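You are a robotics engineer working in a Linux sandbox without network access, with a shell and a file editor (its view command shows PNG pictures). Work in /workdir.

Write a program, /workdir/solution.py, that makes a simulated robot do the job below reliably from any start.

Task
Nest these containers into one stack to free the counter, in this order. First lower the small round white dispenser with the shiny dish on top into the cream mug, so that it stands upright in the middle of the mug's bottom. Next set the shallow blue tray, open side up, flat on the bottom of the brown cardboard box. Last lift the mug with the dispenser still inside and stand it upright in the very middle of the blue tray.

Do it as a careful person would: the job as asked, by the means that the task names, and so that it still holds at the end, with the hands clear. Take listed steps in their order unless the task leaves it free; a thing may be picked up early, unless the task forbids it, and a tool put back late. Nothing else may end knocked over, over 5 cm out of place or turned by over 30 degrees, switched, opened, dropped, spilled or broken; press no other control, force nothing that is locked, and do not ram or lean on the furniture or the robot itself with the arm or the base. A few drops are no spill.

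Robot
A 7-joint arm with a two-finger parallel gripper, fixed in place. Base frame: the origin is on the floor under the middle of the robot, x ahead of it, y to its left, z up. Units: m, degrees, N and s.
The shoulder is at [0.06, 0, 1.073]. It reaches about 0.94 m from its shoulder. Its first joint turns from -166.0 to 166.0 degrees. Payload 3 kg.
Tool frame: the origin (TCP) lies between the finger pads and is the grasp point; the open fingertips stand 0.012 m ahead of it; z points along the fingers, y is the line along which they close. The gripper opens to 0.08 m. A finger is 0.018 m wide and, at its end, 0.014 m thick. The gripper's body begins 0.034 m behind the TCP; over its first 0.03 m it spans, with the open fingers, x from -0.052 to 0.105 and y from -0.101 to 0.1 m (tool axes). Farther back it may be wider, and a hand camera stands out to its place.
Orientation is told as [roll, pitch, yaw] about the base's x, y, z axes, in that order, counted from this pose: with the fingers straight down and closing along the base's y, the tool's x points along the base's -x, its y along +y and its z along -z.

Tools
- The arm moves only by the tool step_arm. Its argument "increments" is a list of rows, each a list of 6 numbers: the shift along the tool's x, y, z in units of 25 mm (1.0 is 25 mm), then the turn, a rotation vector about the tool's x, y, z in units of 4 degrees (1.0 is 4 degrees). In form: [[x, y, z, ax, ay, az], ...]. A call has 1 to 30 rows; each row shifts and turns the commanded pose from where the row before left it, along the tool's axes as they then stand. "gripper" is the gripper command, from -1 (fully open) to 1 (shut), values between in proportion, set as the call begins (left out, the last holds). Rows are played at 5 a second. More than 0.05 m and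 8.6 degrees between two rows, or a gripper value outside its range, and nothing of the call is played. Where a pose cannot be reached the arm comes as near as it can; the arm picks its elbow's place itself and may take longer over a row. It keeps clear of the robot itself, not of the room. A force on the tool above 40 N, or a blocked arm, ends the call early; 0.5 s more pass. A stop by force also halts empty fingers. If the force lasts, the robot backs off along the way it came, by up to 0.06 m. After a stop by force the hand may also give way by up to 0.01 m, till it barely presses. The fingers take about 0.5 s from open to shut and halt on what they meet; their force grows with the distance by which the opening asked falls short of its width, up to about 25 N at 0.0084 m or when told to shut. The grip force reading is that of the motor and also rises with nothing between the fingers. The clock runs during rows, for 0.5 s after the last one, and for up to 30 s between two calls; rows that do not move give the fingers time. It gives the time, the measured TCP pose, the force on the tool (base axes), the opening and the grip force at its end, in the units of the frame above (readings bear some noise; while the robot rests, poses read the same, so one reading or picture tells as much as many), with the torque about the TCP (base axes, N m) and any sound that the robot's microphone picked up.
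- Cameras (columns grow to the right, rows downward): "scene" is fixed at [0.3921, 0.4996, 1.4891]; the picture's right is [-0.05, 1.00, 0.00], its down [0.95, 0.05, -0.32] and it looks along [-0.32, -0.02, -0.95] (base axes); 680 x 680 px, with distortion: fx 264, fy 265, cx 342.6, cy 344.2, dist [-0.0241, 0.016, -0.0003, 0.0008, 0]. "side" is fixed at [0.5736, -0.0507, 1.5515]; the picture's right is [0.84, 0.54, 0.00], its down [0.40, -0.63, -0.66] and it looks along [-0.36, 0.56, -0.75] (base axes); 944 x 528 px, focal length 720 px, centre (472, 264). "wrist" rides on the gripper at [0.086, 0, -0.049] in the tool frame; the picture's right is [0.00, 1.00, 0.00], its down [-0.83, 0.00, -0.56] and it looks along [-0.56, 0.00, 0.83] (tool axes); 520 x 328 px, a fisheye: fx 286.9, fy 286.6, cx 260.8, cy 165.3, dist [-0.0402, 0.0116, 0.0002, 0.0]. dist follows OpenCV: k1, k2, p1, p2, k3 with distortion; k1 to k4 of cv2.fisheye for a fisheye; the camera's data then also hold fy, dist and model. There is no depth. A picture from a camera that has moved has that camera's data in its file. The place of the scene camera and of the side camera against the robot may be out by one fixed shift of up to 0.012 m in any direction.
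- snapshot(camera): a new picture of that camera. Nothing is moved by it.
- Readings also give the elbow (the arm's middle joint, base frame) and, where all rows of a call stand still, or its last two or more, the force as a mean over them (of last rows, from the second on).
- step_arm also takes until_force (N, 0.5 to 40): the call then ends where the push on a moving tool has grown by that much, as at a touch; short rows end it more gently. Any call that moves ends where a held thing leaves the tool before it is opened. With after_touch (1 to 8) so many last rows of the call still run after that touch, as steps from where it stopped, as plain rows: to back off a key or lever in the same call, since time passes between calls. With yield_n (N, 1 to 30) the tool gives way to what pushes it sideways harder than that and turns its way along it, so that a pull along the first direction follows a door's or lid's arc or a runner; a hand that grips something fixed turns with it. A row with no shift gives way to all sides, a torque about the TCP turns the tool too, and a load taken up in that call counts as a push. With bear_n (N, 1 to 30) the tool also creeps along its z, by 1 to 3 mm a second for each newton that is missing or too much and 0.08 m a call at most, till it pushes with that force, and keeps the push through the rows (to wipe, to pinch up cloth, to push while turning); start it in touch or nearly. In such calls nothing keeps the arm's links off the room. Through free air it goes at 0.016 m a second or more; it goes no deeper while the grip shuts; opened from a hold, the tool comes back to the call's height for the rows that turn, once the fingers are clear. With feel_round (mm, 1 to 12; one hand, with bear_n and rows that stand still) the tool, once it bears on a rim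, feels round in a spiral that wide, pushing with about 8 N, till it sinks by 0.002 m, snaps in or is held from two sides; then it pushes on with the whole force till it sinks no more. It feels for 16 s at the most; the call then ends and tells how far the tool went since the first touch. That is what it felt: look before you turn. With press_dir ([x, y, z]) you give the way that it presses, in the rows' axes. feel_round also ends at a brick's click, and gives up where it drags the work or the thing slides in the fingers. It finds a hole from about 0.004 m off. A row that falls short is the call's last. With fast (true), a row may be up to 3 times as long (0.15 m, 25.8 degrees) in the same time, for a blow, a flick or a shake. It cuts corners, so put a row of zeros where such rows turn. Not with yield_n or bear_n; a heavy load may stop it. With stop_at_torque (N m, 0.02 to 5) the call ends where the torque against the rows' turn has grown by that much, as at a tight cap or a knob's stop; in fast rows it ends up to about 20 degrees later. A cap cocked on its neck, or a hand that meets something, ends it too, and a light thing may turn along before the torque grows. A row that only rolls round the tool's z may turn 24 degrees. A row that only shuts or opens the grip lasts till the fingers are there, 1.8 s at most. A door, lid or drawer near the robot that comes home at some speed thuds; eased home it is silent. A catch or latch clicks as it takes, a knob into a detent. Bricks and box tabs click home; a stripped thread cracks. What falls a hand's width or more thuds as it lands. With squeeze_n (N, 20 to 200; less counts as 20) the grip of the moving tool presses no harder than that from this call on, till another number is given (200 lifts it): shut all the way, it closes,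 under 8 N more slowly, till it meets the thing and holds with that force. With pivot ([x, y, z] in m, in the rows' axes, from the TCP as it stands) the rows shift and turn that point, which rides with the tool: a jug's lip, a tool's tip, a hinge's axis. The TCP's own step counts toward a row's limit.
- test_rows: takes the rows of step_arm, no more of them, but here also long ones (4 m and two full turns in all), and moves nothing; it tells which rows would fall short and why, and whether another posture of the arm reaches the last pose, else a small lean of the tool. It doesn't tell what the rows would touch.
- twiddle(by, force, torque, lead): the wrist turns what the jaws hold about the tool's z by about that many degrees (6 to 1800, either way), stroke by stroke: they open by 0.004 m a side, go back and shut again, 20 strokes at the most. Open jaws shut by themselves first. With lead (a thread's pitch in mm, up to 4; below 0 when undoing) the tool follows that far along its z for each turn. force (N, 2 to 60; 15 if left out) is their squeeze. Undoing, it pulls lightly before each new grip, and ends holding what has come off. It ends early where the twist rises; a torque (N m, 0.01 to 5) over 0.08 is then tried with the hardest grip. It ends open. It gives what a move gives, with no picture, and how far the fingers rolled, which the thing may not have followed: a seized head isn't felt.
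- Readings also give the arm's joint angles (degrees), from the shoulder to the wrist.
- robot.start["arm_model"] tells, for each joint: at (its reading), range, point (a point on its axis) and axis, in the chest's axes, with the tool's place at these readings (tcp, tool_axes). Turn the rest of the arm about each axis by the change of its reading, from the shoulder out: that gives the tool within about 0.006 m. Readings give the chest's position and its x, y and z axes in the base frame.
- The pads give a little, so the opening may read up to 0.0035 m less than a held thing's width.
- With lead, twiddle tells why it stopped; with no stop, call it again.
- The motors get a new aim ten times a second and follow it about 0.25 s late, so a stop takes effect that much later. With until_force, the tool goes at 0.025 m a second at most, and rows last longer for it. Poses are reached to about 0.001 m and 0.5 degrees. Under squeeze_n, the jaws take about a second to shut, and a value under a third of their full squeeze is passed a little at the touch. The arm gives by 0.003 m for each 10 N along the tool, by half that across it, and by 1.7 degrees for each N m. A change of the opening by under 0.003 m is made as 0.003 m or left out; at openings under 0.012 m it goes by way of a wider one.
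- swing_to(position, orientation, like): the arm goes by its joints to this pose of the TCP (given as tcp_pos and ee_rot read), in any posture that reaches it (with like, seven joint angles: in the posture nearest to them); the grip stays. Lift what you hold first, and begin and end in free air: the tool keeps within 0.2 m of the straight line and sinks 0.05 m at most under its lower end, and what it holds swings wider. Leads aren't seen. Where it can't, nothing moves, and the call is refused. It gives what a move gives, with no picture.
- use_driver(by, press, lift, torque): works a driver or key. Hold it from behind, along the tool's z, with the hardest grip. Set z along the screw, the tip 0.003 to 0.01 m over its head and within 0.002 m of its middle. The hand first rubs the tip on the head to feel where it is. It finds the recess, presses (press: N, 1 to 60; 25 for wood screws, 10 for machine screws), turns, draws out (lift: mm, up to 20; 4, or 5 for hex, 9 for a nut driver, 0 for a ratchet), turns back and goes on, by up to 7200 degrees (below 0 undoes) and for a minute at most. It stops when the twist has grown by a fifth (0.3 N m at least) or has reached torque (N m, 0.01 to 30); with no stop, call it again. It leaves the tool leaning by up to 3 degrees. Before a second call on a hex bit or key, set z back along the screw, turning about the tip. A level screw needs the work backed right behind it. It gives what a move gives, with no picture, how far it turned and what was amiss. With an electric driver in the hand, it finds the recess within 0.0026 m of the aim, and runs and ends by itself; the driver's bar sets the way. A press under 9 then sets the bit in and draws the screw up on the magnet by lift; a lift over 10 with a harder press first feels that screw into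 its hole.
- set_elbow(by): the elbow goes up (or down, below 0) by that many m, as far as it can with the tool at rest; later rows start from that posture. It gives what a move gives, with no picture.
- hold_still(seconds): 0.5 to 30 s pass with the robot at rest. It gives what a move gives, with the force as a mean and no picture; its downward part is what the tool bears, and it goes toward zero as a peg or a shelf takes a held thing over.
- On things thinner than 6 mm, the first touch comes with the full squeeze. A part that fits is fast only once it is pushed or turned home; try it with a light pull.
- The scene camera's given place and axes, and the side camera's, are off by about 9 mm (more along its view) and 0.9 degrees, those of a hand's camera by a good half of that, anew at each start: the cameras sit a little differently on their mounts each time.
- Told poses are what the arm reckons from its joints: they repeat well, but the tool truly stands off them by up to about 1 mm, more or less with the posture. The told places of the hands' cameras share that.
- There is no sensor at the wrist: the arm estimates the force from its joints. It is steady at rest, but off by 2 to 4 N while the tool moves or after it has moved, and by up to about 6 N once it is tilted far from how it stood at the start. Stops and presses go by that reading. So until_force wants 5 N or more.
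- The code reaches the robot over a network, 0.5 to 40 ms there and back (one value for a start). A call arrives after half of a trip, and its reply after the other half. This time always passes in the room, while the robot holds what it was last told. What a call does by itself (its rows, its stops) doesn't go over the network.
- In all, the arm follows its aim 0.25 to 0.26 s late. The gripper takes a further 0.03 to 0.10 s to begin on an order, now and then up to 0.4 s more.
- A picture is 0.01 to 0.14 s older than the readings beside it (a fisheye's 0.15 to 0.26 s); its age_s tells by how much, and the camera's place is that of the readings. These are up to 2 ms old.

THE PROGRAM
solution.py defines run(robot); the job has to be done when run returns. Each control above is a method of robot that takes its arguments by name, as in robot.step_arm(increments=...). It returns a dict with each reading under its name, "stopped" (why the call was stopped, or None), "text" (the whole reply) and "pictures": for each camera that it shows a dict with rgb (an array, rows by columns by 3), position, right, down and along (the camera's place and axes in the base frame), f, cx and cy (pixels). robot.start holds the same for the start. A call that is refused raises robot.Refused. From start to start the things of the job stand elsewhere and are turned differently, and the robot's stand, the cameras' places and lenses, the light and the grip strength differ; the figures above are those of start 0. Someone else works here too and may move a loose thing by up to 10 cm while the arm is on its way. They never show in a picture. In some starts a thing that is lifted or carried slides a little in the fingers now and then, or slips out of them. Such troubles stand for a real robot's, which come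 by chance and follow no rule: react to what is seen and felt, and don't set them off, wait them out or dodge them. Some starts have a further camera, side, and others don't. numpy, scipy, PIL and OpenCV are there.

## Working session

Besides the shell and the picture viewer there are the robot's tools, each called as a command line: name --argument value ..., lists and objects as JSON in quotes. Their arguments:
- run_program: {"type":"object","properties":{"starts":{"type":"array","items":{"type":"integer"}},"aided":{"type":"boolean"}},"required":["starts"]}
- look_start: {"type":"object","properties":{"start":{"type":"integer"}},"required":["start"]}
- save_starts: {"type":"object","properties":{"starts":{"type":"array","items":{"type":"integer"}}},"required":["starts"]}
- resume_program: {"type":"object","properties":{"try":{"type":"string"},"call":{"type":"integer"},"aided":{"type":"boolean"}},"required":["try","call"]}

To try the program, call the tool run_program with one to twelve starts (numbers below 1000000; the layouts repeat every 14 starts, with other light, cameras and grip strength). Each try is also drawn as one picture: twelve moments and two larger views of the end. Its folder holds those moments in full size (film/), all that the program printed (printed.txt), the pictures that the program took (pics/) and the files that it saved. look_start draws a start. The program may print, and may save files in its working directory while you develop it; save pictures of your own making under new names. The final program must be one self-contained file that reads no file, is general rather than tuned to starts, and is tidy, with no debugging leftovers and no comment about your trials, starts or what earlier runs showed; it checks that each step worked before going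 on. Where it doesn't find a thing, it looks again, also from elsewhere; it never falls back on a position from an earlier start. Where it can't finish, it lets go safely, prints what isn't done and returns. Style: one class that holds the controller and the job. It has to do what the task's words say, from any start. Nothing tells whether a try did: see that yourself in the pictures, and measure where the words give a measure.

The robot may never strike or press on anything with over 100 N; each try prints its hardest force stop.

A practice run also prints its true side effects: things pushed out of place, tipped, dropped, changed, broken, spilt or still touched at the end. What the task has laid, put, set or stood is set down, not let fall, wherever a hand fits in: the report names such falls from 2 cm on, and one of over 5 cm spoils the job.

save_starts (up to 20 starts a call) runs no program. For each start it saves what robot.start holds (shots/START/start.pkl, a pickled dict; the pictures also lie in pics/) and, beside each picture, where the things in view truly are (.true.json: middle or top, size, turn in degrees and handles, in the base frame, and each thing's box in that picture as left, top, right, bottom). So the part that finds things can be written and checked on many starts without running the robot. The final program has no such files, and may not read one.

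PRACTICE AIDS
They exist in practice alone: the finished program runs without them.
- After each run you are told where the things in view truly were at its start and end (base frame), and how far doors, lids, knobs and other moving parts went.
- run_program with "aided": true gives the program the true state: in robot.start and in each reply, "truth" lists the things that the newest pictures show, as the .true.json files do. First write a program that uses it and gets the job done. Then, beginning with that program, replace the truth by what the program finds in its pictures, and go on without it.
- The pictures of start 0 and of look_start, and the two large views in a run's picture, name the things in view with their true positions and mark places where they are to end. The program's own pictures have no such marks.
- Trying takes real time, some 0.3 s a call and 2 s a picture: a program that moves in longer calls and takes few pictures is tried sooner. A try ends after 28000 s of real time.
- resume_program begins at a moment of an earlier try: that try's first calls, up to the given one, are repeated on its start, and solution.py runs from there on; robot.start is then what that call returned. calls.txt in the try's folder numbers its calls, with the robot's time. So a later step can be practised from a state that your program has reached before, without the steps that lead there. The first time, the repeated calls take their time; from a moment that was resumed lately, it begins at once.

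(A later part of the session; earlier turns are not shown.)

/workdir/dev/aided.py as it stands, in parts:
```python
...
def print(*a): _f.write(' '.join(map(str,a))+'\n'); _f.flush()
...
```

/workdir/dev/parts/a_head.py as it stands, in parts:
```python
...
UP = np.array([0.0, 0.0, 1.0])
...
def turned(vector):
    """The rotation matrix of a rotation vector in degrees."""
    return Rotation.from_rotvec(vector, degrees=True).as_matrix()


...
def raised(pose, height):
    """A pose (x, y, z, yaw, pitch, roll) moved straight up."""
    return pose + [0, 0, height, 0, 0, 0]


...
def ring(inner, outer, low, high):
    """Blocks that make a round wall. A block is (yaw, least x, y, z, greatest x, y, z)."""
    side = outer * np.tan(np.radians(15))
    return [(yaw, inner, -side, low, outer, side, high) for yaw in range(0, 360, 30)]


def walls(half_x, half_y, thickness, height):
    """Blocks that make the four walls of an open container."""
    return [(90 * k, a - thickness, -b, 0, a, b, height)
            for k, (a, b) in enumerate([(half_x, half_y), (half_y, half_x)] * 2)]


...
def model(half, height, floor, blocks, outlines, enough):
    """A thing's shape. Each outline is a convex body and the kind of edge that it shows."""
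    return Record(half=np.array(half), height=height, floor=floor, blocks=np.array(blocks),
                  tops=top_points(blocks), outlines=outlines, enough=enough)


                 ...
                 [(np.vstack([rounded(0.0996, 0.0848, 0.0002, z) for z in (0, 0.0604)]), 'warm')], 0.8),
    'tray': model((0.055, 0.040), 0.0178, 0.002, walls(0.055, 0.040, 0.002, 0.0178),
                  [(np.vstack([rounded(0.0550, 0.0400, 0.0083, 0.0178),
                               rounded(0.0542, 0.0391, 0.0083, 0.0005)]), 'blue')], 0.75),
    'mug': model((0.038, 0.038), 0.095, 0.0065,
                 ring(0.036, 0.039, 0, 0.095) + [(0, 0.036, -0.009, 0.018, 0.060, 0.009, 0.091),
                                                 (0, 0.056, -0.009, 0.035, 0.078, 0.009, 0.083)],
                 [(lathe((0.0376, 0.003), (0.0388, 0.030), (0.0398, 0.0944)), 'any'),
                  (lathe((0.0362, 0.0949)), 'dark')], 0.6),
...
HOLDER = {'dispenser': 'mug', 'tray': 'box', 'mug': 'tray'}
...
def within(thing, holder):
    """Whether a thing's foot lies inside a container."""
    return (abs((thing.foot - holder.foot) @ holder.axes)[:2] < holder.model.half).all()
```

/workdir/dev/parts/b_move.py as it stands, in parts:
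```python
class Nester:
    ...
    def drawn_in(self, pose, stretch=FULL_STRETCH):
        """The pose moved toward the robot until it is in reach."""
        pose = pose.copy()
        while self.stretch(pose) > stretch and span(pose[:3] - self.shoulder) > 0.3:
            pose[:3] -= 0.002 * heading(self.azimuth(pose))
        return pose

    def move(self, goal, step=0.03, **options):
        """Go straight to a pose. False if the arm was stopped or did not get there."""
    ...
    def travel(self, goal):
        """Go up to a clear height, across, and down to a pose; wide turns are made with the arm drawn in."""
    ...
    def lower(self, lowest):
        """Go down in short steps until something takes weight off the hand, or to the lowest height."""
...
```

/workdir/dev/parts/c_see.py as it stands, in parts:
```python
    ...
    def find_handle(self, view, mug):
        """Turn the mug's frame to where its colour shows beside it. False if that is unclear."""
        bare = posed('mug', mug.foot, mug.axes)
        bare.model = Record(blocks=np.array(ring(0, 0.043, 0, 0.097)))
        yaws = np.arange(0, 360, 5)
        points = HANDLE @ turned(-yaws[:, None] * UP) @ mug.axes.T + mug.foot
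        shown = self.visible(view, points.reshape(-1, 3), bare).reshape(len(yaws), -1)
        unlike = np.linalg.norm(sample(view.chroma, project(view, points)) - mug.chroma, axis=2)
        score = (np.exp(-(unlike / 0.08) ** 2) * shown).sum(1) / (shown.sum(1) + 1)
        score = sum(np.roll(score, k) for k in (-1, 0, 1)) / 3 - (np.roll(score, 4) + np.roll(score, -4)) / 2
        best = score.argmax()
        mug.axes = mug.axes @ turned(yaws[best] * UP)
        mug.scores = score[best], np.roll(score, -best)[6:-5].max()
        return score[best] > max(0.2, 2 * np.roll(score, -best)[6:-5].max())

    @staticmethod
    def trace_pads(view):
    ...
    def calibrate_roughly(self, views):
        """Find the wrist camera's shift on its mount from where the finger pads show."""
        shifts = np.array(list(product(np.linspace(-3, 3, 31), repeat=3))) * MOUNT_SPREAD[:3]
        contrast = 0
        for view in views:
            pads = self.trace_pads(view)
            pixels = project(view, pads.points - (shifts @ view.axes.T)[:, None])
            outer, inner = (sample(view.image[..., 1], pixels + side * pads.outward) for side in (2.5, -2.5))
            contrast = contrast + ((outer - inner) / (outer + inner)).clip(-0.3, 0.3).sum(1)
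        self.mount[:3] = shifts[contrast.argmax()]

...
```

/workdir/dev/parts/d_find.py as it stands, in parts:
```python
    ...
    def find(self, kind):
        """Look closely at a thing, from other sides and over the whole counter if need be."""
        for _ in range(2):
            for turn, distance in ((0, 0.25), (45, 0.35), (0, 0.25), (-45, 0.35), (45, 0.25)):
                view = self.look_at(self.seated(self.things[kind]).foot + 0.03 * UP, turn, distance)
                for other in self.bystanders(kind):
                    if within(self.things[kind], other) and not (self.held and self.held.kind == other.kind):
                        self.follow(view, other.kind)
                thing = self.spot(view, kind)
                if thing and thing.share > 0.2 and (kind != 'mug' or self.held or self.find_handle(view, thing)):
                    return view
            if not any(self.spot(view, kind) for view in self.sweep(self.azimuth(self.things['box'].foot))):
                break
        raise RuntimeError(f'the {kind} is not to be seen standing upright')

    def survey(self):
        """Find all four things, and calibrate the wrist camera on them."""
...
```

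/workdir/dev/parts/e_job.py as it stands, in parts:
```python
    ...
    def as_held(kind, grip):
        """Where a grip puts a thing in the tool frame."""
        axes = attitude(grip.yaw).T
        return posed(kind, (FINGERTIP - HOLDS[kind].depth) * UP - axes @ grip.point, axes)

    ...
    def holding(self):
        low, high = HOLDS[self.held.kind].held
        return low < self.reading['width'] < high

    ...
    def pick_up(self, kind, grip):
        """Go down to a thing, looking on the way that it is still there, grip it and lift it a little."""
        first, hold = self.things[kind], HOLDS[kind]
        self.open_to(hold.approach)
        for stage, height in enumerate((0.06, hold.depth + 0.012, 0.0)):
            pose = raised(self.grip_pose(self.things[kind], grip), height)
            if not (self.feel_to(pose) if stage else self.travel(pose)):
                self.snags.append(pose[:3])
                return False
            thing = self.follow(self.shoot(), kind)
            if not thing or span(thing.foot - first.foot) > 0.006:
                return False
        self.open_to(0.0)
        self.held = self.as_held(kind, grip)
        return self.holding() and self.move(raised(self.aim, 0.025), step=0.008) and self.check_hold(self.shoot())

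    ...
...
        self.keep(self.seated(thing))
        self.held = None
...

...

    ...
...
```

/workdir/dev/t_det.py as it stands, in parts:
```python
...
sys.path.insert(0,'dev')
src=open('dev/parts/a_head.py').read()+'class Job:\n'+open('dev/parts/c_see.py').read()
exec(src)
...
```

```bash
        floor = self.things[holder].foot[2] + MODELS[holder].floor
        depths = np.arange(0, self.in_hand().foot[2] - floor + 0.005, 0.0005)
        free = [self.hand_gap(raised(self.measured_pose(0), -depth), HOLDS[kind].release,
                              self.bystanders(kind)) > 0.0018 for depth in depths]
        lowest = self.aim[2] - depths[np.cumprod(free).sum() - 1]
        if self.aim[2] > lowest + 0.035 and not self.feel_to(raised(self.aim, lowest + 0.014 - self.aim[2])):
            return False
        self.lower(lowest)
        return self.holding() and self.aim[2] < lowest + 0.011

    def let_go(self):
        """Open the fingers a little and go straight up, clear of what they held."""
        thing = self.in_hand()
        self.open_to(HOLDS[thing.kind].release if self.holding() else HOLDS[thing.kind].approach)
        self.keep(self.seated(thing))
        self.held = None
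        self.move(raised(self.aim, 0.03), step=0.008)

    def put_back(self, origin):
        """Stand the held thing where it was taken from."""
        if self.travel(raised(origin, 0.02)):
            self.lower(origin[2] - 0.003)

    # The job

    def fault(self, view, kind):
        """What is wrong with the way that a thing stands in its holder, or None."""
        holder = self.things[HOLDER[kind]]
        if not within(self.things[kind], holder):
            return f'the {kind} is not in the {holder.kind}'
        thing = self.fit(view, self.things[kind], HANGING)
        if kind != 'dispenser' and (tilt_of(thing) > 5 or thing.foot[2] > holder.foot[2] + holder.model.floor + 0.006):
            return f'the {kind} does not stand flat in the {holder.kind}'
        if span(self.things[kind].foot - holder.foot) > {'dispenser': 0.008, 'tray': 0.03, 'mug': 0.003}[kind]:
            return f'the {kind} is not in the middle of the {holder.kind}'
        return None

    def nest(self, kind):
        """Bring a thing into its holder, starting afresh until it is seen to stand there."""
        holder = HOLDER[kind]
        for attempt in range(ATTEMPTS + 1):
            if not within(self.things[kind], self.things[holder]):
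                self.find(holder)
            view = self.find(kind)
            fault = self.fault(view, kind)
            if fault is None:
                return
            if attempt == ATTEMPTS:
                raise RuntimeError(fault)
            if self.pick_up(kind, self.best_grip(view, kind)):
                origin = raised(self.aim, -0.025)
                for _ in range(3):
                    if self.set_down() or not self.holding():
                        break
                    self.find(holder)
                else:
                    self.put_back(origin)
            if self.held:
                self.let_go()
            self.travel(raised(self.aim, max(0.0, self.clear_height(self.aim) - self.aim[2])))
            self.open_to(0.08)

    def work(self):
        self.survey()
        for kind in HOLDER:
            self.nest(kind)
        self.move(self.drawn_in(raised(self.aim, 0.1), 0.69))


def run(robot):
    Nester(robot).work()
E
cat > dev/shim.py <<'E'


# ---- dev shim
import pickle as _pk, functools as _ft, time as _tm
_f=open('log.txt','w'); np.set_printoptions(precision=4,suppress=True,linewidth=200)
def _log(*a): _f.write(' '.join(map(str,a))+'\n'); _f.flush()
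def _t(t): return 'None' if t is None else '%s %s yaw %.1f tilt %.1f m%.2f s%.2f c%.2f'%(t.kind[:4],np.round(t.foot*1000,1),bearing(t.axes[:,0]),tilt_of(t),t.match,t.share,t.tint)
def _wrap(name,after):
    f=getattr(Nester,name)
    def g(s,*a,**k):
        r=f(s,*a,**k); after(s,r,*a,**k); return r
    setattr(Nester,name,g)
_n=[0]
def _shot(s,v):
    _n[0]+=1; d={k:x for k,x in vars(v).items() if k not in('image','chroma')}; d['rgb']=_last[0]['rgb']; d['mount']=s.mount; d['counter']=s.counter
    d['things']={k:(t.foot,t.axes) for k,t in s.things.items()}; d['held']=s.held and s.held.kind; d['pic']={k:x for k,x in _last[0].items() if k!='rgb'}
    _pk.dump(d,open('v%02d.pkl'%_n[0],'wb')); _log('#%d t%.0f'%(_n[0],s.reading['time']),np.round(s.measured_pose(s.aim[3])*[1000,1000,1000,1,1,1],1),'w',s.reading['width'])
_last=[None]
_wrap('read_picture',lambda s,r,p,c=None:_last.__setitem__(0,p))
_wrap('shoot',_shot)
_wrap('follow',lambda s,r,v,k:_log('   follow',_t(r) if r else 'FAIL '+_t(s.fit(v,s.seated(s.things[k]),STANDING))))
_wrap('search',lambda s,r,v,k:_log('   search',k,_t(r)))
_wrap('find_handle',lambda s,r,v,m:_log('   handle',r,round(bearing(m.axes[:,0]))))
_wrap('check_hold',lambda s,r,v:_log('   hold',r,_t(s.things[s.held.kind]),np.round(s.held.foot*1000,1)))
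_wrap('calibrate',lambda s,r,x:_log('CAL',s.mount,s.counter,len(x)))
_wrap('calibrate_roughly',lambda s,r,x:_log('cal',s.mount))
_wrap('best_grip',lambda s,r,v,k:_log('GRIP',k,r,s.grip_pose(s.things[k],r)))
_wrap('move',lambda s,r,g,*a,**k:None if r else _log('   MOVE FAILED',g,s.aim,s.reading['stopped'],s.reading['contact_force'],s.reading['joint angles']))
_wrap('lower',lambda s,r,z:_log('   lowered',round(z,4),round(s.aim[2],4),s.reading['tcp_pos'],s.reading['contact_force'],'foot',s.in_hand().foot))
_wrap('pick_up',lambda s,r,k,g:_log('PICK',k,r))
_wrap('set_down',lambda s,r:_log('SET',r))
_wrap('fault',lambda s,r,v,k:_log('FAULT',k,r,'off',np.round((s.things[k].foot-s.things[HOLDER[k]].foot)*1000,1),_t(s.fit(v,s.things[k],HANGING))))
E
cat > dev/build.sh <<'E'
#!/bin/sh
cd /workdir; cat dev/parts/*.py > dev/core.py
if [ "$1" = final ]; then cp dev/core.py solution.py; else cat dev/core.py dev/shim.py > solution.py; fi
python3 -m py_compile solution.py && rm -rf __pycache__ && wc -l solution.py
E
chmod +x dev/build.sh; dev/build.sh
cat > dev/t_fit.py <<'E'
import sys,pickle,glob,time,os
sys.path.insert(0,'dev')
from core import *
import vis0
np.set_printoptions(precision=1,suppress=True,linewidth=200)
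def mk():
    j=Nester.__new__(Nester); j.cast=None; j.mount=np.zeros(6); j.things={}; j.counter=0.75; j.held=None; j.shoulder=np.array([.06,0,1.073]); return j
def rd(j,f):
    p=pickle.load(open(f,'rb')); j.reading={'width':p['width'],'tcp_pos':p['tcp'],'ee_rot':p['rot']}
    v=j.remount(j.read_picture(p,j.cast)); v.truth=p['truth']; v.name=f.split('/')[-1][4:-4]; v.rgb=p['rgb']; v.seen=p['seen']; return v
USE=dict(mug='m',disp='d',dhover='d',dgrip='d',dlift='D',dover='Dm',din='Dm',dcheck='md',tray='t',thover='t',tgrip='t',tlift='T',tover='Tb',tin='Tb',tcheck='bt',mug2='m',mhover='m',mgrip='m',mlift='M',mover='Mt',min='Mt',mcheck='tm')
K={k[0]:k for k in MODELS}
if __name__=='__main__':
  out=[]
  for s in map(int,sys.argv[2:]):
    fs=sorted(glob.glob(f'runs/00[56]_start{s}/v*.pkl')); j=mk(); vs=[rd(j,f) for f in fs[:4]]
    j.calibrate_roughly(vs[:2]); si=[]
    for v in vs:
        si+=[(v,j.keep(t)) for t in [j.search(j.remount(v),k) for k in MODELS] if t]
    j.calibrate(si); print(s,j.mount*[1000,1000,1000,10,10,10],'counter %.1f'%(j.counter*1000),len(si))
    for f in fs[2:]:
        v=rd(j,f); th=vis0.truth(v); j.things={k:posed(k,t.p,t.R) for k,t in th.items()}
        for c in USE.get(v.name,''):
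            k=K[c.lower()]; g=j.things[k]; g0=posed(k,g.foot+[.002,-.002,0],g.axes)
            t=j.fit(v,g0 if c.isupper() else j.seated(g0),HANGING if c.isupper() else STANDING); h=[np.nan]*3
            if k=='mug' and v.name in('mug','mug2','dcheck','mcheck') and t.match>0: j.find_handle(v,t); h=[*t.scores,wrap(bearing(t.axes[:,0])-bearing(g.axes[:,0]))]
            out.append((v.name+' '+c,s,t.match,t.share,t.tint,*((t.foot-g.foot)*1000),tilt_of(t),*h))
  pickle.dump(out,open(sys.argv[1],'wb'))
E
cat > dev/t_sum.py <<'E'
import pickle,numpy as np
o=pickle.load(open('/tmp/a.pkl','rb'))+pickle.load(open('/tmp/b.pkl','rb'))
for n in dict.fromkeys(x[0] for x in o):
    a=np.array([x[1:] for x in o if x[0]==n],float); e=np.hypot(a[:,4],a[:,5]); w=np.argsort(a[:,1])[:2]
    print('%-9s n%d match %.2f low %s share %.2f tint %.2f/%.2f  exy med %.1f max %.1f(%d) dz %.1f±%.1f tilt %.1f'%(n,len(a),np.median(a[:,1]),' '.join('%.2f(%d)'%(a[i,1],a[i,0]) for i in w),np.median(a[:,2]),np.median(a[:,3]),a[:,3].min(),np.median(e),e.max(),a[e.argmax(),0],np.median(a[:,6]),a[:,6].std(),np.median(a[:,7])),
      '' if np.isnan(a[:,8]).all() else 'handle min %.2f 2nd/1st %.2f err %.0f'%(np.nanmin(a[:,8]),np.nanmax(a[:,9]/a[:,8]),np.nanmax(abs(a[:,10]))))
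E
export OMP_NUM_THREADS=1 OPENBLAS_NUM_THREADS=1; time (python3 dev/t_fit.py /tmp/a.pkl 0 1 2 3 4 5 6 > /tmp/o1 & python3 dev/t_fit.py /tmp/b.pkl 7 8 9 10 11 12 13 > /tmp/o2; wait); cat /tmp/o1 /tmp/o2; python3 dev/t_sum.py
```

```text
967 solution.py
0 [ 1.3 -2.4 15.2  5.4  2.   0.6] counter 750.0 13
1 [ 3.7  0.6  5.8 -0.3  2.9  0.5] counter 749.9 12
2 [-1.9 -4.1  1.8  3.3  5.4 -3.3] counter 749.5 13
3 [ 3.4  3.5 -7.2 -2.3  0.3  1.2] counter 750.3 15
4 [ 1.9 -2.8  9.1  2.9  1.  -5.3] counter 750.5 10
5 [-2.7  1.   2.2 -4.7 -1.7 -1.9] counter 750.3 10
6 [  9.8   2.  -10.3   8.2  -6.5  -2.4] counter 749.1 14
7 [ -1.8  -0.1 -13.8   5.5  -0.1  -3.5] counter 749.5 13
8 [ 2.  -0.9 -2.8 -4.7 -1.5 -6.5] counter 749.9 12
9 [  7.1   8.2 -10.7   4.2   0.3  -0.6] counter 749.4 14
10 [  2.7  -5.8 -12.2  -1.5  -0.    2.8] counter 749.4 15
11 [-0.3 -1.7  3.8  1.1  3.9  2.2] counter 750.5 12
12 [-5.2 -1.7 -1.2  0.4 -1.5 -2.9] counter 748.9 14
13 [-0.8 -1.6  8.8 -5.   2.2  2.6] counter 749.4 11
mug m     n14 match 1.00 low 0.99(9) 0.99(6) share 1.00 tint 1.00/0.95  exy med 1.1 max 1.9(5) dz -0.3±0.5 tilt 0.0 handle min 0.57 2nd/1st 0.36 err 0
disp d    n14 match 0.89 low 0.87(4) 0.87(9) share 0.88 tint 1.00/1.00  exy med 0.6 max 1.1(11) dz -0.5±0.5 tilt 0.0 
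dhover d  n17 match 0.94 low 0.89(3) 0.93(0) share 0.72 tint 1.00/0.99  exy med 1.0 max 1.7(11) dz -0.5±0.4 tilt 0.0 
dgrip d   n17 match 0.98 low 0.91(9) 0.91(9) share 0.56 tint 1.00/0.97  exy med 1.1 max 2.1(2) dz -0.5±0.4 tilt 0.0 
dlift D   n17 match 0.98 low 0.90(6) 0.91(2) share 0.57 tint 1.00/1.00  exy med 1.1 max 2.2(6) dz -0.0±1.1 tilt 0.3 
dover D   n14 match 0.99 low 0.95(3) 0.96(8) share 0.57 tint 1.00/1.00  exy med 0.7 max 1.6(11) dz 0.2±0.5 tilt 0.3 
dover m   n14 match 0.90 low 0.85(12) 0.86(1) share 0.63 tint 1.00/0.93  exy med 1.2 max 2.3(11) dz -0.3±0.5 tilt 0.0 
din D     n14 match 0.98 low 0.94(8) 0.95(3) share 0.39 tint 0.94/0.85  exy med 0.6 max 1.8(9) dz 0.2±0.5 tilt 0.5 
din m     n14 match 0.90 low 0.85(8) 0.87(3) share 0.57 tint 0.97/0.88  exy med 1.2 max 2.2(11) dz -0.3±0.5 tilt 0.0 
dcheck m  n14 match 0.97 low 0.90(6) 0.93(4) share 1.00 tint 1.00/0.97  exy med 1.1 max 2.2(5) dz -0.3±0.5 tilt 0.0 handle min 0.52 2nd/1st 0.30 err 0
dcheck d  n14 match 0.79 low 0.73(8) 0.73(9) share 0.90 tint 1.00/0.95  exy med 0.6 max 1.4(12) dz -0.5±0.0 tilt 0.0 
tray t    n20 match 1.00 low 0.97(9) 1.00(0) share 1.00 tint 1.00/1.00  exy med 0.7 max 1.5(1) dz -0.6±0.7 tilt 0.0 
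thover t  n20 match 1.00 low 0.96(10) 0.97(10) share 1.00 tint 1.00/1.00  exy med 0.6 max 2.0(3) dz -0.6±0.7 tilt 0.0 
tgrip t   n20 match 0.96 low 0.84(6) 0.87(10) share 0.68 tint 1.00/0.93  exy med 1.0 max 3.6(1) dz -0.6±0.7 tilt 0.0 
tlift T   n20 match 1.00 low 0.83(0) 0.89(4) share 0.70 tint 1.00/0.86  exy med 0.9 max 2.7(11) dz 0.1±2.0 tilt 0.7 
tover T   n15 match 1.00 low 0.96(11) 0.97(5) share 0.70 tint 1.00/0.98  exy med 1.3 max 3.8(6) dz 0.2±0.9 tilt 0.7 
tover b   n15 match 0.86 low 0.80(0) 0.80(13) share 0.38 tint 0.86/0.82  exy med 0.7 max 8.6(0) dz -0.5±0.5 tilt 0.0 
tin T     n14 match 1.00 low 0.88(12) 0.93(0) share 0.70 tint 1.00/0.91  exy med 1.1 max 1.9(4) dz -0.1±1.1 tilt 1.0 
tin b     n14 match 0.92 low 0.00(0) 0.00(4) share 0.15 tint 0.98/0.00  exy med 2.0 max 6.6(4) dz -0.3±0.5 tilt 0.0 
tcheck b  n14 match 1.00 low 0.95(7) 0.96(12) share 0.89 tint 0.99/0.63  exy med 0.5 max 1.5(12) dz -0.3±0.5 tilt 0.0 
tcheck t  n14 match 1.00 low 1.00(0) 1.00(1) share 1.00 tint 1.00/1.00  exy med 0.8 max 1.7(11) dz -0.3±0.0 tilt 0.0 
mug2 m    n15 match 0.99 low 0.95(4) 0.96(11) share 1.00 tint 1.00/0.97  exy med 0.8 max 2.3(5) dz -0.5±0.5 tilt 0.0 handle min 0.60 2nd/1st 0.25 err 0
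mhover m  n15 match 0.90 low 0.79(8) 0.85(4) share 0.94 tint 0.94/0.90  exy med 0.8 max 2.4(5) dz -0.5±0.5 tilt 0.0 
mgrip m   n15 match 0.96 low 0.82(1) 0.83(6) share 0.67 tint 0.85/0.79  exy med 1.3 max 2.6(11) dz -0.5±0.5 tilt 0.0 
mlift M   n15 match 0.97 low 0.88(9) 0.89(6) share 0.68 tint 0.83/0.78  exy med 1.0 max 2.9(11) dz 1.4±1.5 tilt 1.4 
mover M   n14 match 0.94 low 0.84(5) 0.84(12) share 0.68 tint 0.83/0.77  exy med 1.3 max 2.5(4) dz 0.9±0.8 tilt 1.2 
mover t   n14 match 1.00 low 0.96(5) 1.00(0) share 0.59 tint 1.00/1.00  exy med 1.2 max 2.4(5) dz -0.3±0.0 tilt 0.0 
min M     n14 match 0.96 low 0.82(5) 0.83(12) share 0.68 tint 0.72/0.65  exy med 1.3 max 2.7(11) dz 1.0±0.9 tilt 1.3 
min t     n14 match 1.00 low 0.96(9) 1.00(0) share 0.53 tint 1.00/0.90  exy med 0.7 max 1.9(11) dz -0.3±0.0 tilt 0.0 
mcheck t  n14 match 1.00 low 1.00(0) 1.00(1) share 0.47 tint 0.82/0.64  exy med 1.1 max 2.3(12) dz -0.3±0.0 tilt 0.0 
mcheck m  n14 match 1.00 low 0.99(3) 0.99(8) share 0.96 tint 0.91/0.63  exy med 1.4 max 2.5(4) dz 0.0±0.0 tilt 0.0 handle min 0.14 2nd/1st 0.89 err 5
real	1m41.736s
user	3m13.615s
sys	0m6.173s
```

```bash
cd /workdir && python3 - <<'E'
def sub(f,*pairs):
    f='dev/parts/'+f; s=open(f).read()
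    for a,b in pairs:
        assert s.count(a)==1,(f,a,s.count(a)); s=s.replace(a,b)
    open(f,'w').write(s)
open('dev/ed.py','w').write('''def sub(f,*pairs):
    f='/workdir/dev/parts/'+f; s=open(f).read()
    for a,b in pairs:
        assert s.count(a)==1,(f,a,s.count(a)); s=s.replace(a,b)
    open(f,'w').write(s)
''')
sub('a_head.py',
("""    'tray': model((0.055, 0.040), 0.0178, 0.002, walls(0.055, 0.040, 0.002, 0.0178),
""","""    'tray': model((0.055, 0.040), 0.0178, 0.002,
                  walls(0.055, 0.040, 0.002, 0.0178) + [(0, -0.054, -0.039, 0, 0.054, 0.039, 0.002)],
"""),
("""                 ring(0.036, 0.039, 0, 0.095) + [(0, 0.036, -0.009, 0.018, 0.060, 0.009, 0.091),
                                                 (0, 0.056, -0.009, 0.035, 0.078, 0.009, 0.083)],
""","""                 ring(0.036, 0.039, 0, 0.095) + ring(0, 0.036, 0.002, 0.005)
                 + [(0, 0.036, -0.009, 0.018, 0.060, 0.009, 0.091), (0, 0.056, -0.009, 0.035, 0.078, 0.009, 0.083)],
"""))
sub('c_see.py',
("""        best = score.argmax()
        mug.axes = mug.axes @ turned(yaws[best] * UP)
        mug.scores = score[best], np.roll(score, -best)[6:-5].max()
        return score[best] > max(0.2, 2 * np.roll(score, -best)[6:-5].max())
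""","""        best = score.argmax()
        clear = score[best] > max(0.25, 1.7 * np.roll(score, -best)[6:-5].max())
        if clear:
            mug.axes = mug.axes @ turned(yaws[best] * UP)
        return clear
"""),("np.linspace(-3, 3, 31)","np.linspace(-3.4, 3.4, 31)"))
sub('d_find.py',
("""                if thing and thing.share > 0.2 and (kind != 'mug' or self.held or self.find_handle(view, thing)):
                    return view
""","""                if thing and thing.share > 0.2 and (kind != 'mug' or self.find_handle(view, thing) or self.held
                                                    or within(thing, self.things['tray'])):
                    return view
"""))
sub('b_move.py',("        self.held = None\n","        self.held = None\n        self.origin = None\n"))
sub('e_job.py',
("""        self.held = self.as_held(kind, grip)
""","""        self.held, self.origin = self.as_held(kind, grip), self.aim
"""),
("""    def put_back(self, origin):
        \"\"\"Stand the held thing where it was taken from.\"\"\"
        if self.travel(raised(origin, 0.02)):
            self.lower(origin[2] - 0.003)
""","""    def put_back(self):
        \"\"\"Stand the held thing where it was taken from.\"\"\"
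        if self.holding() and self.travel(raised(self.origin, 0.025)):
            self.lower(self.origin[2] - 0.002)
"""),
("                origin = raised(self.aim, -0.025)\n",""),("self.put_back(origin)","self.put_back()"),
("""        self.survey()
        for kind in HOLDER:
            self.nest(kind)
        self.move(self.drawn_in(raised(self.aim, 0.1), 0.69))
""","""        \"\"\"Do the three steps in their order, and end with the hand empty and clear.\"\"\"
        to_do = list(HOLDER)
        try:
            self.survey()
            while to_do:
                self.nest(to_do[0])
                to_do.pop(0)
        except (RuntimeError, self.robot.Refused) as reason:
            print(f'Stopped: {reason}.')
            if self.held:
                self.put_back()
                self.let_go()
        self.travel(self.drawn_in(raised(self.aim, max(0.0, self.counter + 0.28 - self.aim[2])), 0.69))
        for kind in to_do:
            print(f'Not done: the {kind} into the {HOLDER[kind]}.')
        if not to_do:
            print('Done: the dispenser stands in the mug, the mug in the tray and the tray in the box.')
"""))
E
dev/build.sh
```

```text
983 solution.py
```

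run_program --starts '[0,10]'

```text
start 0: the program ran to its end; ended at 173 s after 160 calls; force stops 0; side effects: none; picture: runs/007_start0/film.png
truly, at the start (base frame, m): alcohol dispenser middle [0.305, 0.304, 0.785], turned 116.0 degrees; mug middle [0.434, 0.294, 0.797], turned -91.0 degrees; parts tray middle [0.416, 0.719, 0.759], turned -91.0 degrees; box for repaired phones top [0.57, 0.472, 0.752], turned 0.0 degrees
truly, at the end (base frame, m): alcohol dispenser middle [0.571, 0.47, 0.796], turned 29.0 degrees; mug middle [0.554, 0.471, 0.802], turned -178.0 degrees; parts tray middle [0.572, 0.471, 0.762], turned -180.0 degrees; box for repaired phones top [0.57, 0.472, 0.752], turned 0.0 degrees; box for repaired phones middle [0.57, 0.472, 0.78], turned 0.0 degrees; pliers middle [0.629, 0.634, 0.758], turned -15.0 degrees; notebook middle [0.64, 0.282, 0.756], turned 85.0 degrees; insulating tape middle [0.51, 0.772, 0.759], turned 0.0 degrees
Done: the dispenser stands in the mug, the mug in the tray and the tray in the box.

start 10: the program ran to its end; ended at 312 s after 274 calls; force stops 0; side effects: alcohol tipped; mug tipped; picture: runs/007_start10/film.png
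truly, at the start (base frame, m): alcohol dispenser middle [0.361, 0.512, 0.784], turned -60.0 degrees; mug middle [0.362, 0.388, 0.797], turned -132.0 degrees; parts tray middle [0.376, 0.831, 0.76], turned -22.0 degrees; box for repaired phones top [0.548, 0.51, 0.752], turned 0.0 degrees
truly, at the end (base frame, m): alcohol dispenser middle [0.526, 0.522, 0.796], turned -147.0 degrees; mug middle [0.509, 0.523, 0.798], turned -175.0 degrees; parts tray middle [0.55, 0.507, 0.762], turned 0.0 degrees; box for repaired phones top [0.548, 0.51, 0.752], turned 0.0 degrees
Stopped: the mug is not to be seen standing upright.
Not done: the mug into the tray.
```

```bash
cd /workdir && cut -c1-220 runs/007_start10/log.txt | tail -n +14 | tail -130
```

```text
   follow tray [548.6 509.7 752.8] yaw 179.9 tilt 0.0 m1.00 s1.00 c1.00
#34 t173 [380.4 401.6 946.5  51.4  20.   -0.3] w 0.0799
   follow FAIL mug [384.4 397.6 750.1] yaw -135.2 tilt 0.0 m0.29 s0.97 c0.33
   search mug mug [392.5 384.2 750.1] yaw -0.0 tilt 0.0 m0.97 s0.95 c0.99
   handle True -135
FAULT mug the mug is not in the tray off [-156.2 -125.5   -2.7] mug [392.9 383.5 749.9] yaw -135.0 tilt 0.6 m1.00 s0.96 c0.96
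GRIP mug namespace(point=array([0.   , 0.038, 0.095]), yaw=180, lean=0, cost=np.float64(6.123233995736766e-16)) [ 0.4193  0.3574  0.8421 45.      0.      0.    ]
#35 t177 [419.2 356.9 902.4  45.1   0.1  -0.2] w 0.0196
   follow mug [393.1 384.5 750.1] yaw -135.0 tilt 0.0 m0.90 s0.93 c0.92
#36 t180 [420.  357.5 869.2  45.1   0.1  -0.2] w 0.0196
   follow mug [393.  384.2 750.1] yaw -135.0 tilt 0.0 m0.83 s0.75 c0.88
#37 t183 [419.3 358.1 842.5  45.1   0.1  -0.2] w 0.0196
   follow mug [393.1 384.5 750.1] yaw -135.0 tilt 0.0 m0.85 s0.70 c0.86
#38 t187 [420.1 357.5 867.2  45.    0.1  -0.1] w 0.0044
   hold True mug [397.  383.2 774.6] yaw -135.0 tilt 1.7 m0.92 s0.60 c0.83 [-2.  34.6 92.5]
PICK mug True
#39 t192 [548.3 473.5 921.9   0.    0.8   1.4] w 0.0041
   hold True mug [553.3 507.4 823.1] yaw -180.0 tilt 2.7 m0.82 s0.63 c0.82 [-6.4 31.5 99.5]
   follow tray [549.1 509.1 752.8] yaw 179.8 tilt 0.0 m1.00 s0.32 c1.00
#40 t194 [547.  471.4 928.3  -0.3   2.8   3.4] w 0.0041
   hold True mug [543.4 509.7 831.4] yaw 179.6 tilt 2.4 m0.94 s0.64 c0.82 [-1.  32.4 99.1]
   follow tray [549.6 509.2 752.8] yaw 179.9 tilt 0.0 m1.00 s0.33 c1.00
#41 t196 [549.3 472.6 927.9   0.2   0.7   2.8] w 0.0041
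   hold True mug [549.1 509.6 830.9] yaw -179.9 tilt 0.1 m0.95 s0.63 c0.82 [-1.1 32.2 98.7]
   follow tray [549.2 509.2 752.8] yaw -179.7 tilt 0.0 m1.00 s0.35 c1.00
#42 t200 [548.9 472.7 876.2   0.2   0.7   2.8] w 0.0044
   hold True mug [555.1 503.2 771. ] yaw -179.8 tilt 5.0 m0.84 s0.65 c0.83 [ -7.6  25.3 106.5]
   follow tray [548.8 509.1 752.8] yaw 179.9 tilt 0.0 m1.00 s0.21 c1.00
#43 t202 [547.2 470.7 881.5  -0.2   3.    7.1] w 0.0044
   hold True mug [543.3 506.  778.8] yaw 179.6 tilt 2.8 m0.95 s0.67 c0.82 [ -1.3  22.3 106.3]
   follow tray [548.8 509.  752.8] yaw 179.8 tilt 0.0 m1.00 s0.21 c1.00
#44 t204 [549.1 469.6 880.    0.3   1.1   8.6] w 0.0044
   hold True mug [548.3 504.6 776.9] yaw -180.0 tilt 2.2 m0.97 s0.67 c0.79 [ -1.3  19.2 107.1]
   follow tray [549.  509.2 752.8] yaw 179.8 tilt 0.0 m1.00 s0.23 c1.00
#45 t206 [549.3 470.2 880.2  -0.1   1.   10.9] w 0.0048
   hold True mug [548.9 501.7 775.6] yaw 179.6 tilt 4.6 m0.95 s0.66 c0.81 [ -1.4  11.1 108.6]
   follow tray [548.9 508.9 752.8] yaw 179.7 tilt 0.0 m1.00 s0.21 c1.00
   lowered 0.8518 0.8743 [0.55, 0.4701, 0.8782] [-1.9, -0.3, 3.9] foot [0.55   0.5104 0.7767]
SET False
   MOVE FAILED [ 0.5497  0.4691  0.9473  0.15    0.6822 15.737 ] [ 0.5495  0.4699  0.9107  0.      0.9    15.8   ] stopped in row 3: the held thing left the tool; the commanded pose is now the measured one [-1.5, -0.6, -
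#46 t211 [549.4 469.8 910.7   0.    0.9  15.8] w 0.0
   follow box [548.2 510.6 750.1] yaw -0.0 tilt 0.0 m1.00 s0.43 c0.94
   follow disp [555.2 506.1 815.7] yaw -0.1 tilt 0.0 m0.62 s0.13 c0.62
   follow tray [550.2 507.6 752.8] yaw -179.4 tilt 0.0 m0.92 s0.49 c0.87
#47 t214 [551.  467.6 946.9   0.8   0.9  15.4] w 0.0
   hold False mug [550.2 507.2 845.1] yaw -179.6 tilt 0.1 m0.00 s0.00 c0.00 [ -1.4  11.1 108.6]
SET False
#48 t220 [531.8 487.6 949.2  45.9   9.8   0. ] w 0.0799
   follow box [547.8 510.3 750.1] yaw -0.0 tilt 0.0 m1.00 s1.00 c0.93
   follow tray [550.  507.9 752.8] yaw -179.4 tilt 0.0 m0.97 s0.35 c0.91
   follow FAIL mug [552.  503.8 754.8] yaw -179.6 tilt 0.0 m0.28 s0.89 c0.39
   search mug None
#49 t224 [ 550.9  485.5 1048.5   90.8   19.8    0. ] w 0.0799
   follow box [548.2 510.2 750.1] yaw -0.0 tilt 0.0 m0.99 s1.00 c0.98
   follow tray [550.7 507.5 752.8] yaw -179.4 tilt 0.0 m0.87 s0.55 c0.84
   follow FAIL mug [554.8 503.4 754.8] yaw -179.6 tilt 0.0 m0.25 s0.95 c0.50
   search mug None
#50 t228 [532.6 487.6 949.7  45.7  10.   -0.1] w 0.0799
   follow box [548.  510.2 750.1] yaw -0.0 tilt 0.0 m1.00 s1.00 c0.93
   follow tray [550.3 507.7 752.8] yaw -179.7 tilt 0.0 m0.97 s0.37 c0.91
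   follow FAIL mug [556.1 503.4 754.8] yaw -179.6 tilt 0.0 m0.26 s0.89 c0.36
   search mug None
#51 t232 [ 528.4  506.5 1047.8    0.8   20.1    0. ] w 0.0799
   follow box [547.7 510.  750.1] yaw -0.1 tilt 0.0 m1.00 s1.00 c0.99
   follow FAIL tray [551.3 502.2 752.8] yaw 176.9 tilt 0.0 m0.41 s0.40 c0.07
   follow FAIL mug [542.4 509.1 754.8] yaw -179.6 tilt 0.0 m0.30 s0.97 c0.59
   search mug None
#52 t240 [549.9 509.3 951.3  91.1  19.9   0.3] w 0.0799
   follow box [548.1 510.  750.1] yaw -0.1 tilt 0.0 m1.00 s0.90 c0.96
   follow tray [550.3 507.3 752.8] yaw -179.3 tilt 0.0 m0.88 s0.43 c0.82
   follow FAIL mug [550.3 513.7 754.8] yaw -179.6 tilt 0.0 m0.19 s0.91 c0.61
   search mug None
#53 t244 [ 408.3  363.2 1110.    46.3   19.9    0.1] w 0.0799
   follow FAIL mug [557.2 503.1 754.8] yaw -179.6 tilt 0.0 m0.41 s0.85 c0.33
   search mug None
#54 t248 [ 283.1  506.2 1110.7   66.2   19.9   -0.2] w 0.0799
   follow FAIL mug [548.4 504.2 754.8] yaw -179.6 tilt 0.0 m0.28 s0.93 c0.43
   search mug None
#55 t252 [ 466.4  200.1 1110.8   26.3   20.     0.1] w 0.0799
   follow FAIL mug [545.4 507.2 754.8] yaw -179.6 tilt 0.0 m0.56 s0.25 c0.83
   search mug None
#56 t256 [ 304.4  254.6 1110.8   46.2   20.1    0.2] w 0.0799
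   follow FAIL mug [550.3 506.8 754.8] yaw -179.6 tilt 0.0 m0.00 s0.00 c0.00
   search mug None
#57 t260 [  49.   503.2 1110.8   91.1   20.1   -0.1] w 0.0799
   follow mug [549.6 511.  754.8] yaw -179.6 tilt 0.0 m0.65 s0.28 c1.00
   search mug None
#58 t266 [531.6 490.8 948.9  46.1  10.1  -0.2] w 0.0799
   follow box [548.  510.3 750.1] yaw -0.0 tilt 0.0 m1.00 s1.00 c0.93
   follow tray [550.2 508.  752.8] yaw -179.4 tilt 0.0 m0.95 s0.46 c0.90
   follow FAIL mug [549.7 517.5 754.8] yaw -179.6 tilt 0.0 m0.14 s0.85 c0.48
   search mug None
#59 t270 [ 550.1  488.9 1047.9   91.    19.8   -0.1] w 0.0799
   follow box [548.1 510.4 750.1] yaw -0.0 tilt 0.0 m1.00 s1.00 c0.97
   follow tray [550.7 507.7 752.8] yaw -179.6 tilt 0.0 m0.90 s0.61 c0.86
   follow FAIL mug [554.3 504.7 754.8] yaw -179.6 tilt 0.0 m0.22 s0.94 c0.53
   search mug None
#60 t274 [532.  491.2 948.9  46.2  10.1   0.1] w 0.0799
   follow box [547.8 510.  750.1] yaw -0.0 tilt 0.0 m1.00 s1.00 c0.93
   follow tray [550.1 507.6 752.8] yaw -179.8 tilt 0.0 m0.93 s0.46 c0.90
   follow FAIL mug [552.2 516.7 754.8] yaw -179.6 tilt 0.0 m0.19 s0.85 c0.46
   search mug None
#61 t278 [ 527.8  509.8 1048.     1.2   20.2    0.1] w 0.0799
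   follow box [547.7 510.2 750.1] yaw -0.1 tilt 0.0 m1.00 s1.00 c0.98
   follow FAIL tray [552.1 501.7 752.8] yaw 175.5 tilt 0.0 m0.42 s0.56 c0.05
   follow FAIL mug [555.7 515.4 754.8] yaw -179.6 tilt 0.0 m0.25 s0.97 c0.46
   search mug None
#62 t285 [549.7 512.9 951.4  91.2  19.7  -0.1] w 0.0799
   follow box [548.  510.  750.1] yaw -0.0 tilt 0.0 m1.00 s0.91 c0.97
   follow tray [550.2 507.2 752.8] yaw -179.5 tilt 0.0 m0.88 s0.54 c0.84
   follow FAIL mug [545.8 518.8 754.8] yaw -179.6 tilt 0.0 m0.15 s0.90 c0.65
   search mug None
#63 t289 [ 408.1  363.1 1110.3   46.3   20.1    0.1] w 0.0799
   follow FAIL mug [548.8 507.6 754.8] yaw -179.6 tilt 0.0 m0.32 s0.86 c0.41
   search mug None
#64 t293 [ 283.1  506.  1110.6   66.3   20.     0.1] w 0.0799
   follow FAIL mug [547.  504.2 754.8] yaw -179.6 tilt 0.0 m0.39 s0.93 c0.43
   search mug None
#65 t297 [ 466.6  199.1 1109.9   26.1   19.8    0.1] w 0.0799
   follow FAIL mug [546.8 508.9 754.8] yaw -179.6 tilt 0.0 m0.32 s0.26 c0.89
   search mug None
#66 t300 [ 304.3  253.9 1110.4   46.2   19.8    0.1] w 0.0799
   follow FAIL mug [549.4 510.9 754.8] yaw -179.6 tilt 0.0 m0.00 s0.00 c0.00
   search mug None
#67 t305 [  50.   503.1 1110.7   91.1   19.9    0. ] w 0.0799
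   follow FAIL mug [549.5 511.  754.8] yaw -179.6 tilt 0.0 m0.59 s0.28 c1.00
   search mug None
#68 t312 [ 562.6    9.6 1109.8    1.3   20.    -0.1] w 0.0799
   follow FAIL mug [549.4 510.9 754.8] yaw -179.6 tilt 0.0 m0.00 s0.00 c0.00
   search mug None
```

View /workdir/runs/007_start10/film.png

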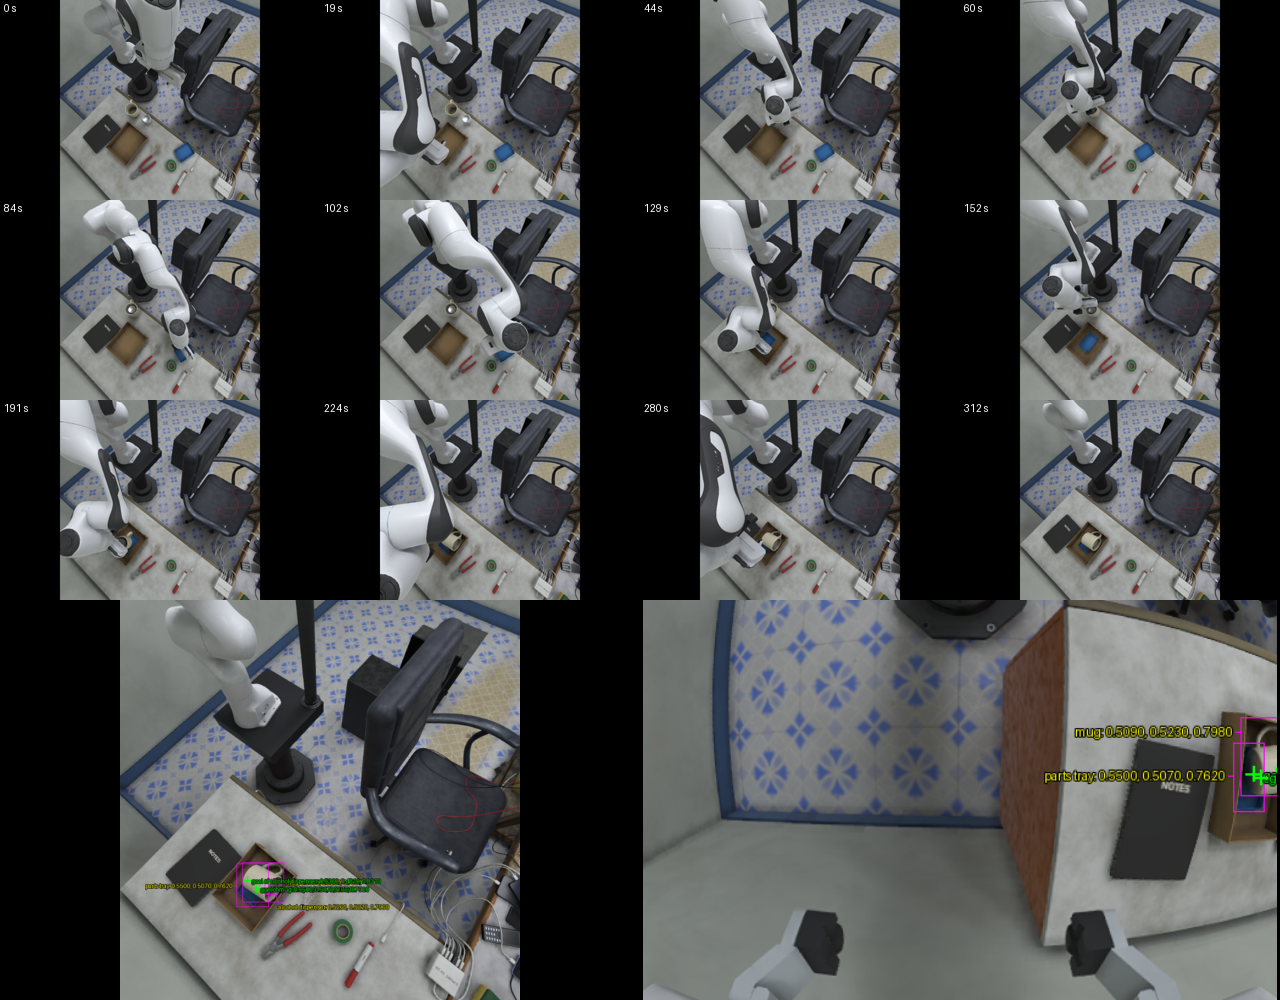

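```bash
cd /workdir && grep -v 'follow [a-z]* *\[' runs/007_start10/log.txt | cut -c1-170 | head -64; grep -E 'CAL|lowered|FAULT|FAIL' runs/007_start0/log.txt | cut -c1-170
```

```text
#1 t7 [ 409.5  361.6 1110.4   45.7   20.1    0. ] w 0.0799
cal [ 0.0027 -0.0054 -0.0127  0.      0.      0.    ]
   search box box [546.  510.1 750. ] yaw 0.4 tilt 0.0 m0.99 s0.98 c0.82
   search tray tray [372.4 831.6 750. ] yaw 159.9 tilt 0.0 m1.00 s0.47 c1.00
   search mug mug [373.3 400.4 750. ] yaw 0.0 tilt 0.0 m0.99 s1.00 c1.00
   search dispenser disp [360.1 511.2 750. ] yaw 0.0 tilt 0.0 m0.90 s0.75 c1.00
#2 t14 [547.7 500.3 994.7  96.4  20.   -0.1] w 0.0799
#3 t20 [538.2 507.5 994.7   6.1  20.    0. ] w 0.0799
#4 t24 [364.7 397.  994.8  11.8  20.2   0.2] w 0.0799
CAL [ 0.0028 -0.0054 -0.012  -0.1378 -0.0297  0.3418] 0.7500928416411138 13
#5 t28 [374.9 402.8 946.2  52.   19.9   0.3] w 0.0799
   handle True -135
#6 t30 [361.6 514.6 947.   59.5  20.    0.3] w 0.0799
FAULT dispenser the dispenser is not in the mug off [-12.7 110.9   0. ] disp [360.6 513.  752.3] yaw 0.0 tilt 1.5 m0.96 s0.82 c1.00
GRIP dispenser namespace(point=array([0.   , 0.   , 0.069]), yaw=60, lean=0, cost=0) [ 0.3613  0.5123  0.8251 60.      0.      0.    ]
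#7 t35 [361.1 512.7 884.9  59.9   0.    0. ] w 0.0722
#8 t38 [360.7 512.5 842.5  59.9   0.    0. ] w 0.0722
#9 t40 [361.3 513.1 824.7  59.9   0.    0. ] w 0.0722
#10 t44 [361.3 512.6 849.2  59.9   0.    0. ] w 0.0474
   hold True disp [361.5 512.7 774.7] yaw -0.1 tilt 0.2 m0.99 s0.59 c1.00 [-0.2 -0.1 74.5]
PICK dispenser True
#11 t50 [373.2 400.9 936.8  59.9   0.    0. ] w 0.0474
   hold True disp [373.3 400.9 862.3] yaw -0.1 tilt 0.2 m1.00 s0.59 c1.00 [-0.1 -0.  74.5]
#12 t51 [374.3 402.  937.8  59.9   0.    0. ] w 0.0474
   hold True disp [374.6 402.  863.3] yaw -0.1 tilt 0.2 m0.97 s0.59 c1.00 [-0.1 -0.2 74.5]
   lowered 0.86 0.86 [0.3747, 0.4016, 0.8589] [-1.8, -1.5, -2.3] foot [0.375  0.4016 0.7844]
SET True
#13 t66 [376.2 402.9 952.5  51.8  19.7   0.1] w 0.0799
   search dispenser disp [374.2 401.  756.6] yaw 0.0 tilt 0.0 m0.71 s0.71 c0.98
FAULT dispenser None off [-0.  -0.5  6.5] disp [377.7 403.9 757.4] yaw -0.2 tilt 4.0 m0.74 s0.79 c0.98
#14 t69 [528.6 490.5 943.3  46.5  10.    0.1] w 0.0799
#15 t73 [332.2 723.  936.6  69.1   0.2   0. ] w 0.0799
FAULT tray the tray is not in the box off [-172.1  321.2    0. ] tray [375.8 830.8 750.6] yaw 158.0 tilt 0.5 m1.00 s1.00 c1.00
GRIP tray namespace(point=array([0.    , 0.039 , 0.0178]), yaw=180, lean=24.0, cost=72) [  0.3605   0.7932   0.7725 -22.2384   0.      24.    ]
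#16 t82 [360.9 792.6 831.9 -22.2   0.1  24.1] w 0.02
#17 t85 [360.3 793.  790.6 -22.2   0.1  24.1] w 0.02
#18 t88 [361.  792.7 771.6 -22.2   0.1  24.1] w 0.02
   MOVE FAILED [  0.3608   0.7929   0.7975 -21.8102   0.      24.    ] [  0.3612   0.7925   0.796  -22.1      0.1     24.1   ] stopped in row 4: the held thing left the t
PICK tray False
#19 t99 [530.4 490.4 944.2  46.2  10.1  -0.1] w 0.0799
#20 t103 [336.5 722.9 937.6  69.2   0.2   0.2] w 0.0799
FAULT tray the tray is not in the box off [-172.5  321.2    0. ] tray [375.4 830.9 750.5] yaw 157.3 tilt 0.4 m1.00 s1.00 c1.00
GRIP tray namespace(point=array([0.    , 0.039 , 0.0178]), yaw=180, lean=24.0, cost=72) [  0.3596   0.7934   0.7725 -22.8945   0.      24.    ]
#21 t112 [360.2 793.6 832.1 -23.    0.2  24.1] w 0.02
#22 t115 [360.9 793.9 791.1 -22.5   0.2  24.1] w 0.02
#23 t118 [360.5 793.7 772.  -22.5   0.2  24.1] w 0.02
#24 t121 [361.1 793.6 796.9 -22.5   0.2  24. ] w 0.0015
   hold True tray [377.8 835.6 792.5] yaw 157.6 tilt 24.4 m1.00 s0.73 c1.00 [ 0.6 39.6 22.4]
PICK tray True
#25 t129 [548.2 470.5 850.5  -0.1  -0.1   0. ] w 0.0015
   hold True tray [547.4 509.  828.3] yaw 179.7 tilt 0.9 m1.00 s0.73 c1.00 [ 0.9 38.5 22.2]
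   lowered 0.7783 0.7783 [0.5489, 0.4702, 0.7781] [-0.5, 0.2, -1.1] foot [0.5481 0.5087 0.7559]
SET True
#26 t145 [530.4 489.2 947.   46.1   9.9   0. ] w 0.0799
FAULT tray None off [ 0.7 -0.3  2.7] tray [548.9 509.9 752.6] yaw 179.6 tilt 0.9 m1.00 s1.00 c1.00
#27 t147 [531.  489.8 946.8  46.1   9.9   0. ] w 0.0799
#28 t150 [375.7 403.7 945.7  51.8  19.9   0.1] w 0.0799
   handle True -135
FAULT mug the mug is not in the tray off [-174.7 -107.9   -2.7] mug [374.6 401.1 750.1] yaw -135.0 tilt 0.5 m0.98 s0.96 c1.00
GRIP mug namespace(point=array([0.   , 0.038, 0.095]), yaw=180, lean=0, cost=np.float64(6.123233995736766e-16)) [ 0.4011  0.3749  0.8421 45.      0.      0.    ]
#29 t153 [400.4 374.9 901.4  44.8   0.1   0.3] w 0.02
#30 t156 [401.4 375.1 868.2  44.9   0.1   0.3] w 0.02
#31 t159 [402.2 375.  841.6  44.9   0.1   0.3] w 0.02
#32 t163 [401.8 375.2 866.4  44.9   0.1   0. ] w 0.0044
CAL [ 0.0014 -0.0023  0.0152  0.5563  0.1062  0.0418] 0.7505374742655975 17
FAULT dispenser the dispenser is not in the mug off [-127.6   -8.3    0. ] disp [304.7 303.9 751.7] yaw 0.0 tilt 1.2 m0.92 s0.80 c1.00
   lowered 0.8599 0.8599 [0.4353, 0.3124, 0.8591] [-0.2, -0.6, -0.7] foot [0.434  0.3117 0.7857]
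FAULT dispenser None off [ 1.1 -0.8  6.5] disp [435.3 312.1 758.1] yaw 0.4 tilt 0.9 m0.70 s0.73 c0.96
FAULT tray the tray is not in the box off [-154.3  246.8    0. ] tray [415.1 718.5 751. ] yaw 89.1 tilt 0.3 m1.00 s1.00 c1.00
   lowered 0.7788 0.7788 [0.5715, 0.511, 0.7788] [0.2, 0.6, -0.8] foot [0.5699 0.4733 0.7578]
FAULT tray None off [ 1.2 -0.   2.7] tray [570.9 471.8 753.2] yaw -0.3 tilt 0.4 m1.00 s1.00 c1.00
FAULT mug the mug is not in the tray off [-137.1 -159.7   -2.7] mug [434.2 311.4 750.4] yaw -90.0 tilt 0.6 m1.00 s0.97 c0.98
   lowered 0.8431 0.8521 [0.5704, 0.5104, 0.8543] [0.2, 0.9, 3.1] foot [0.5717 0.4721 0.7627]
FAULT mug None off [0.6 0.7 2. ] mug [571.3 471.4 756. ] yaw -175.3 tilt 0.1 m1.00 s0.89 c0.92
```

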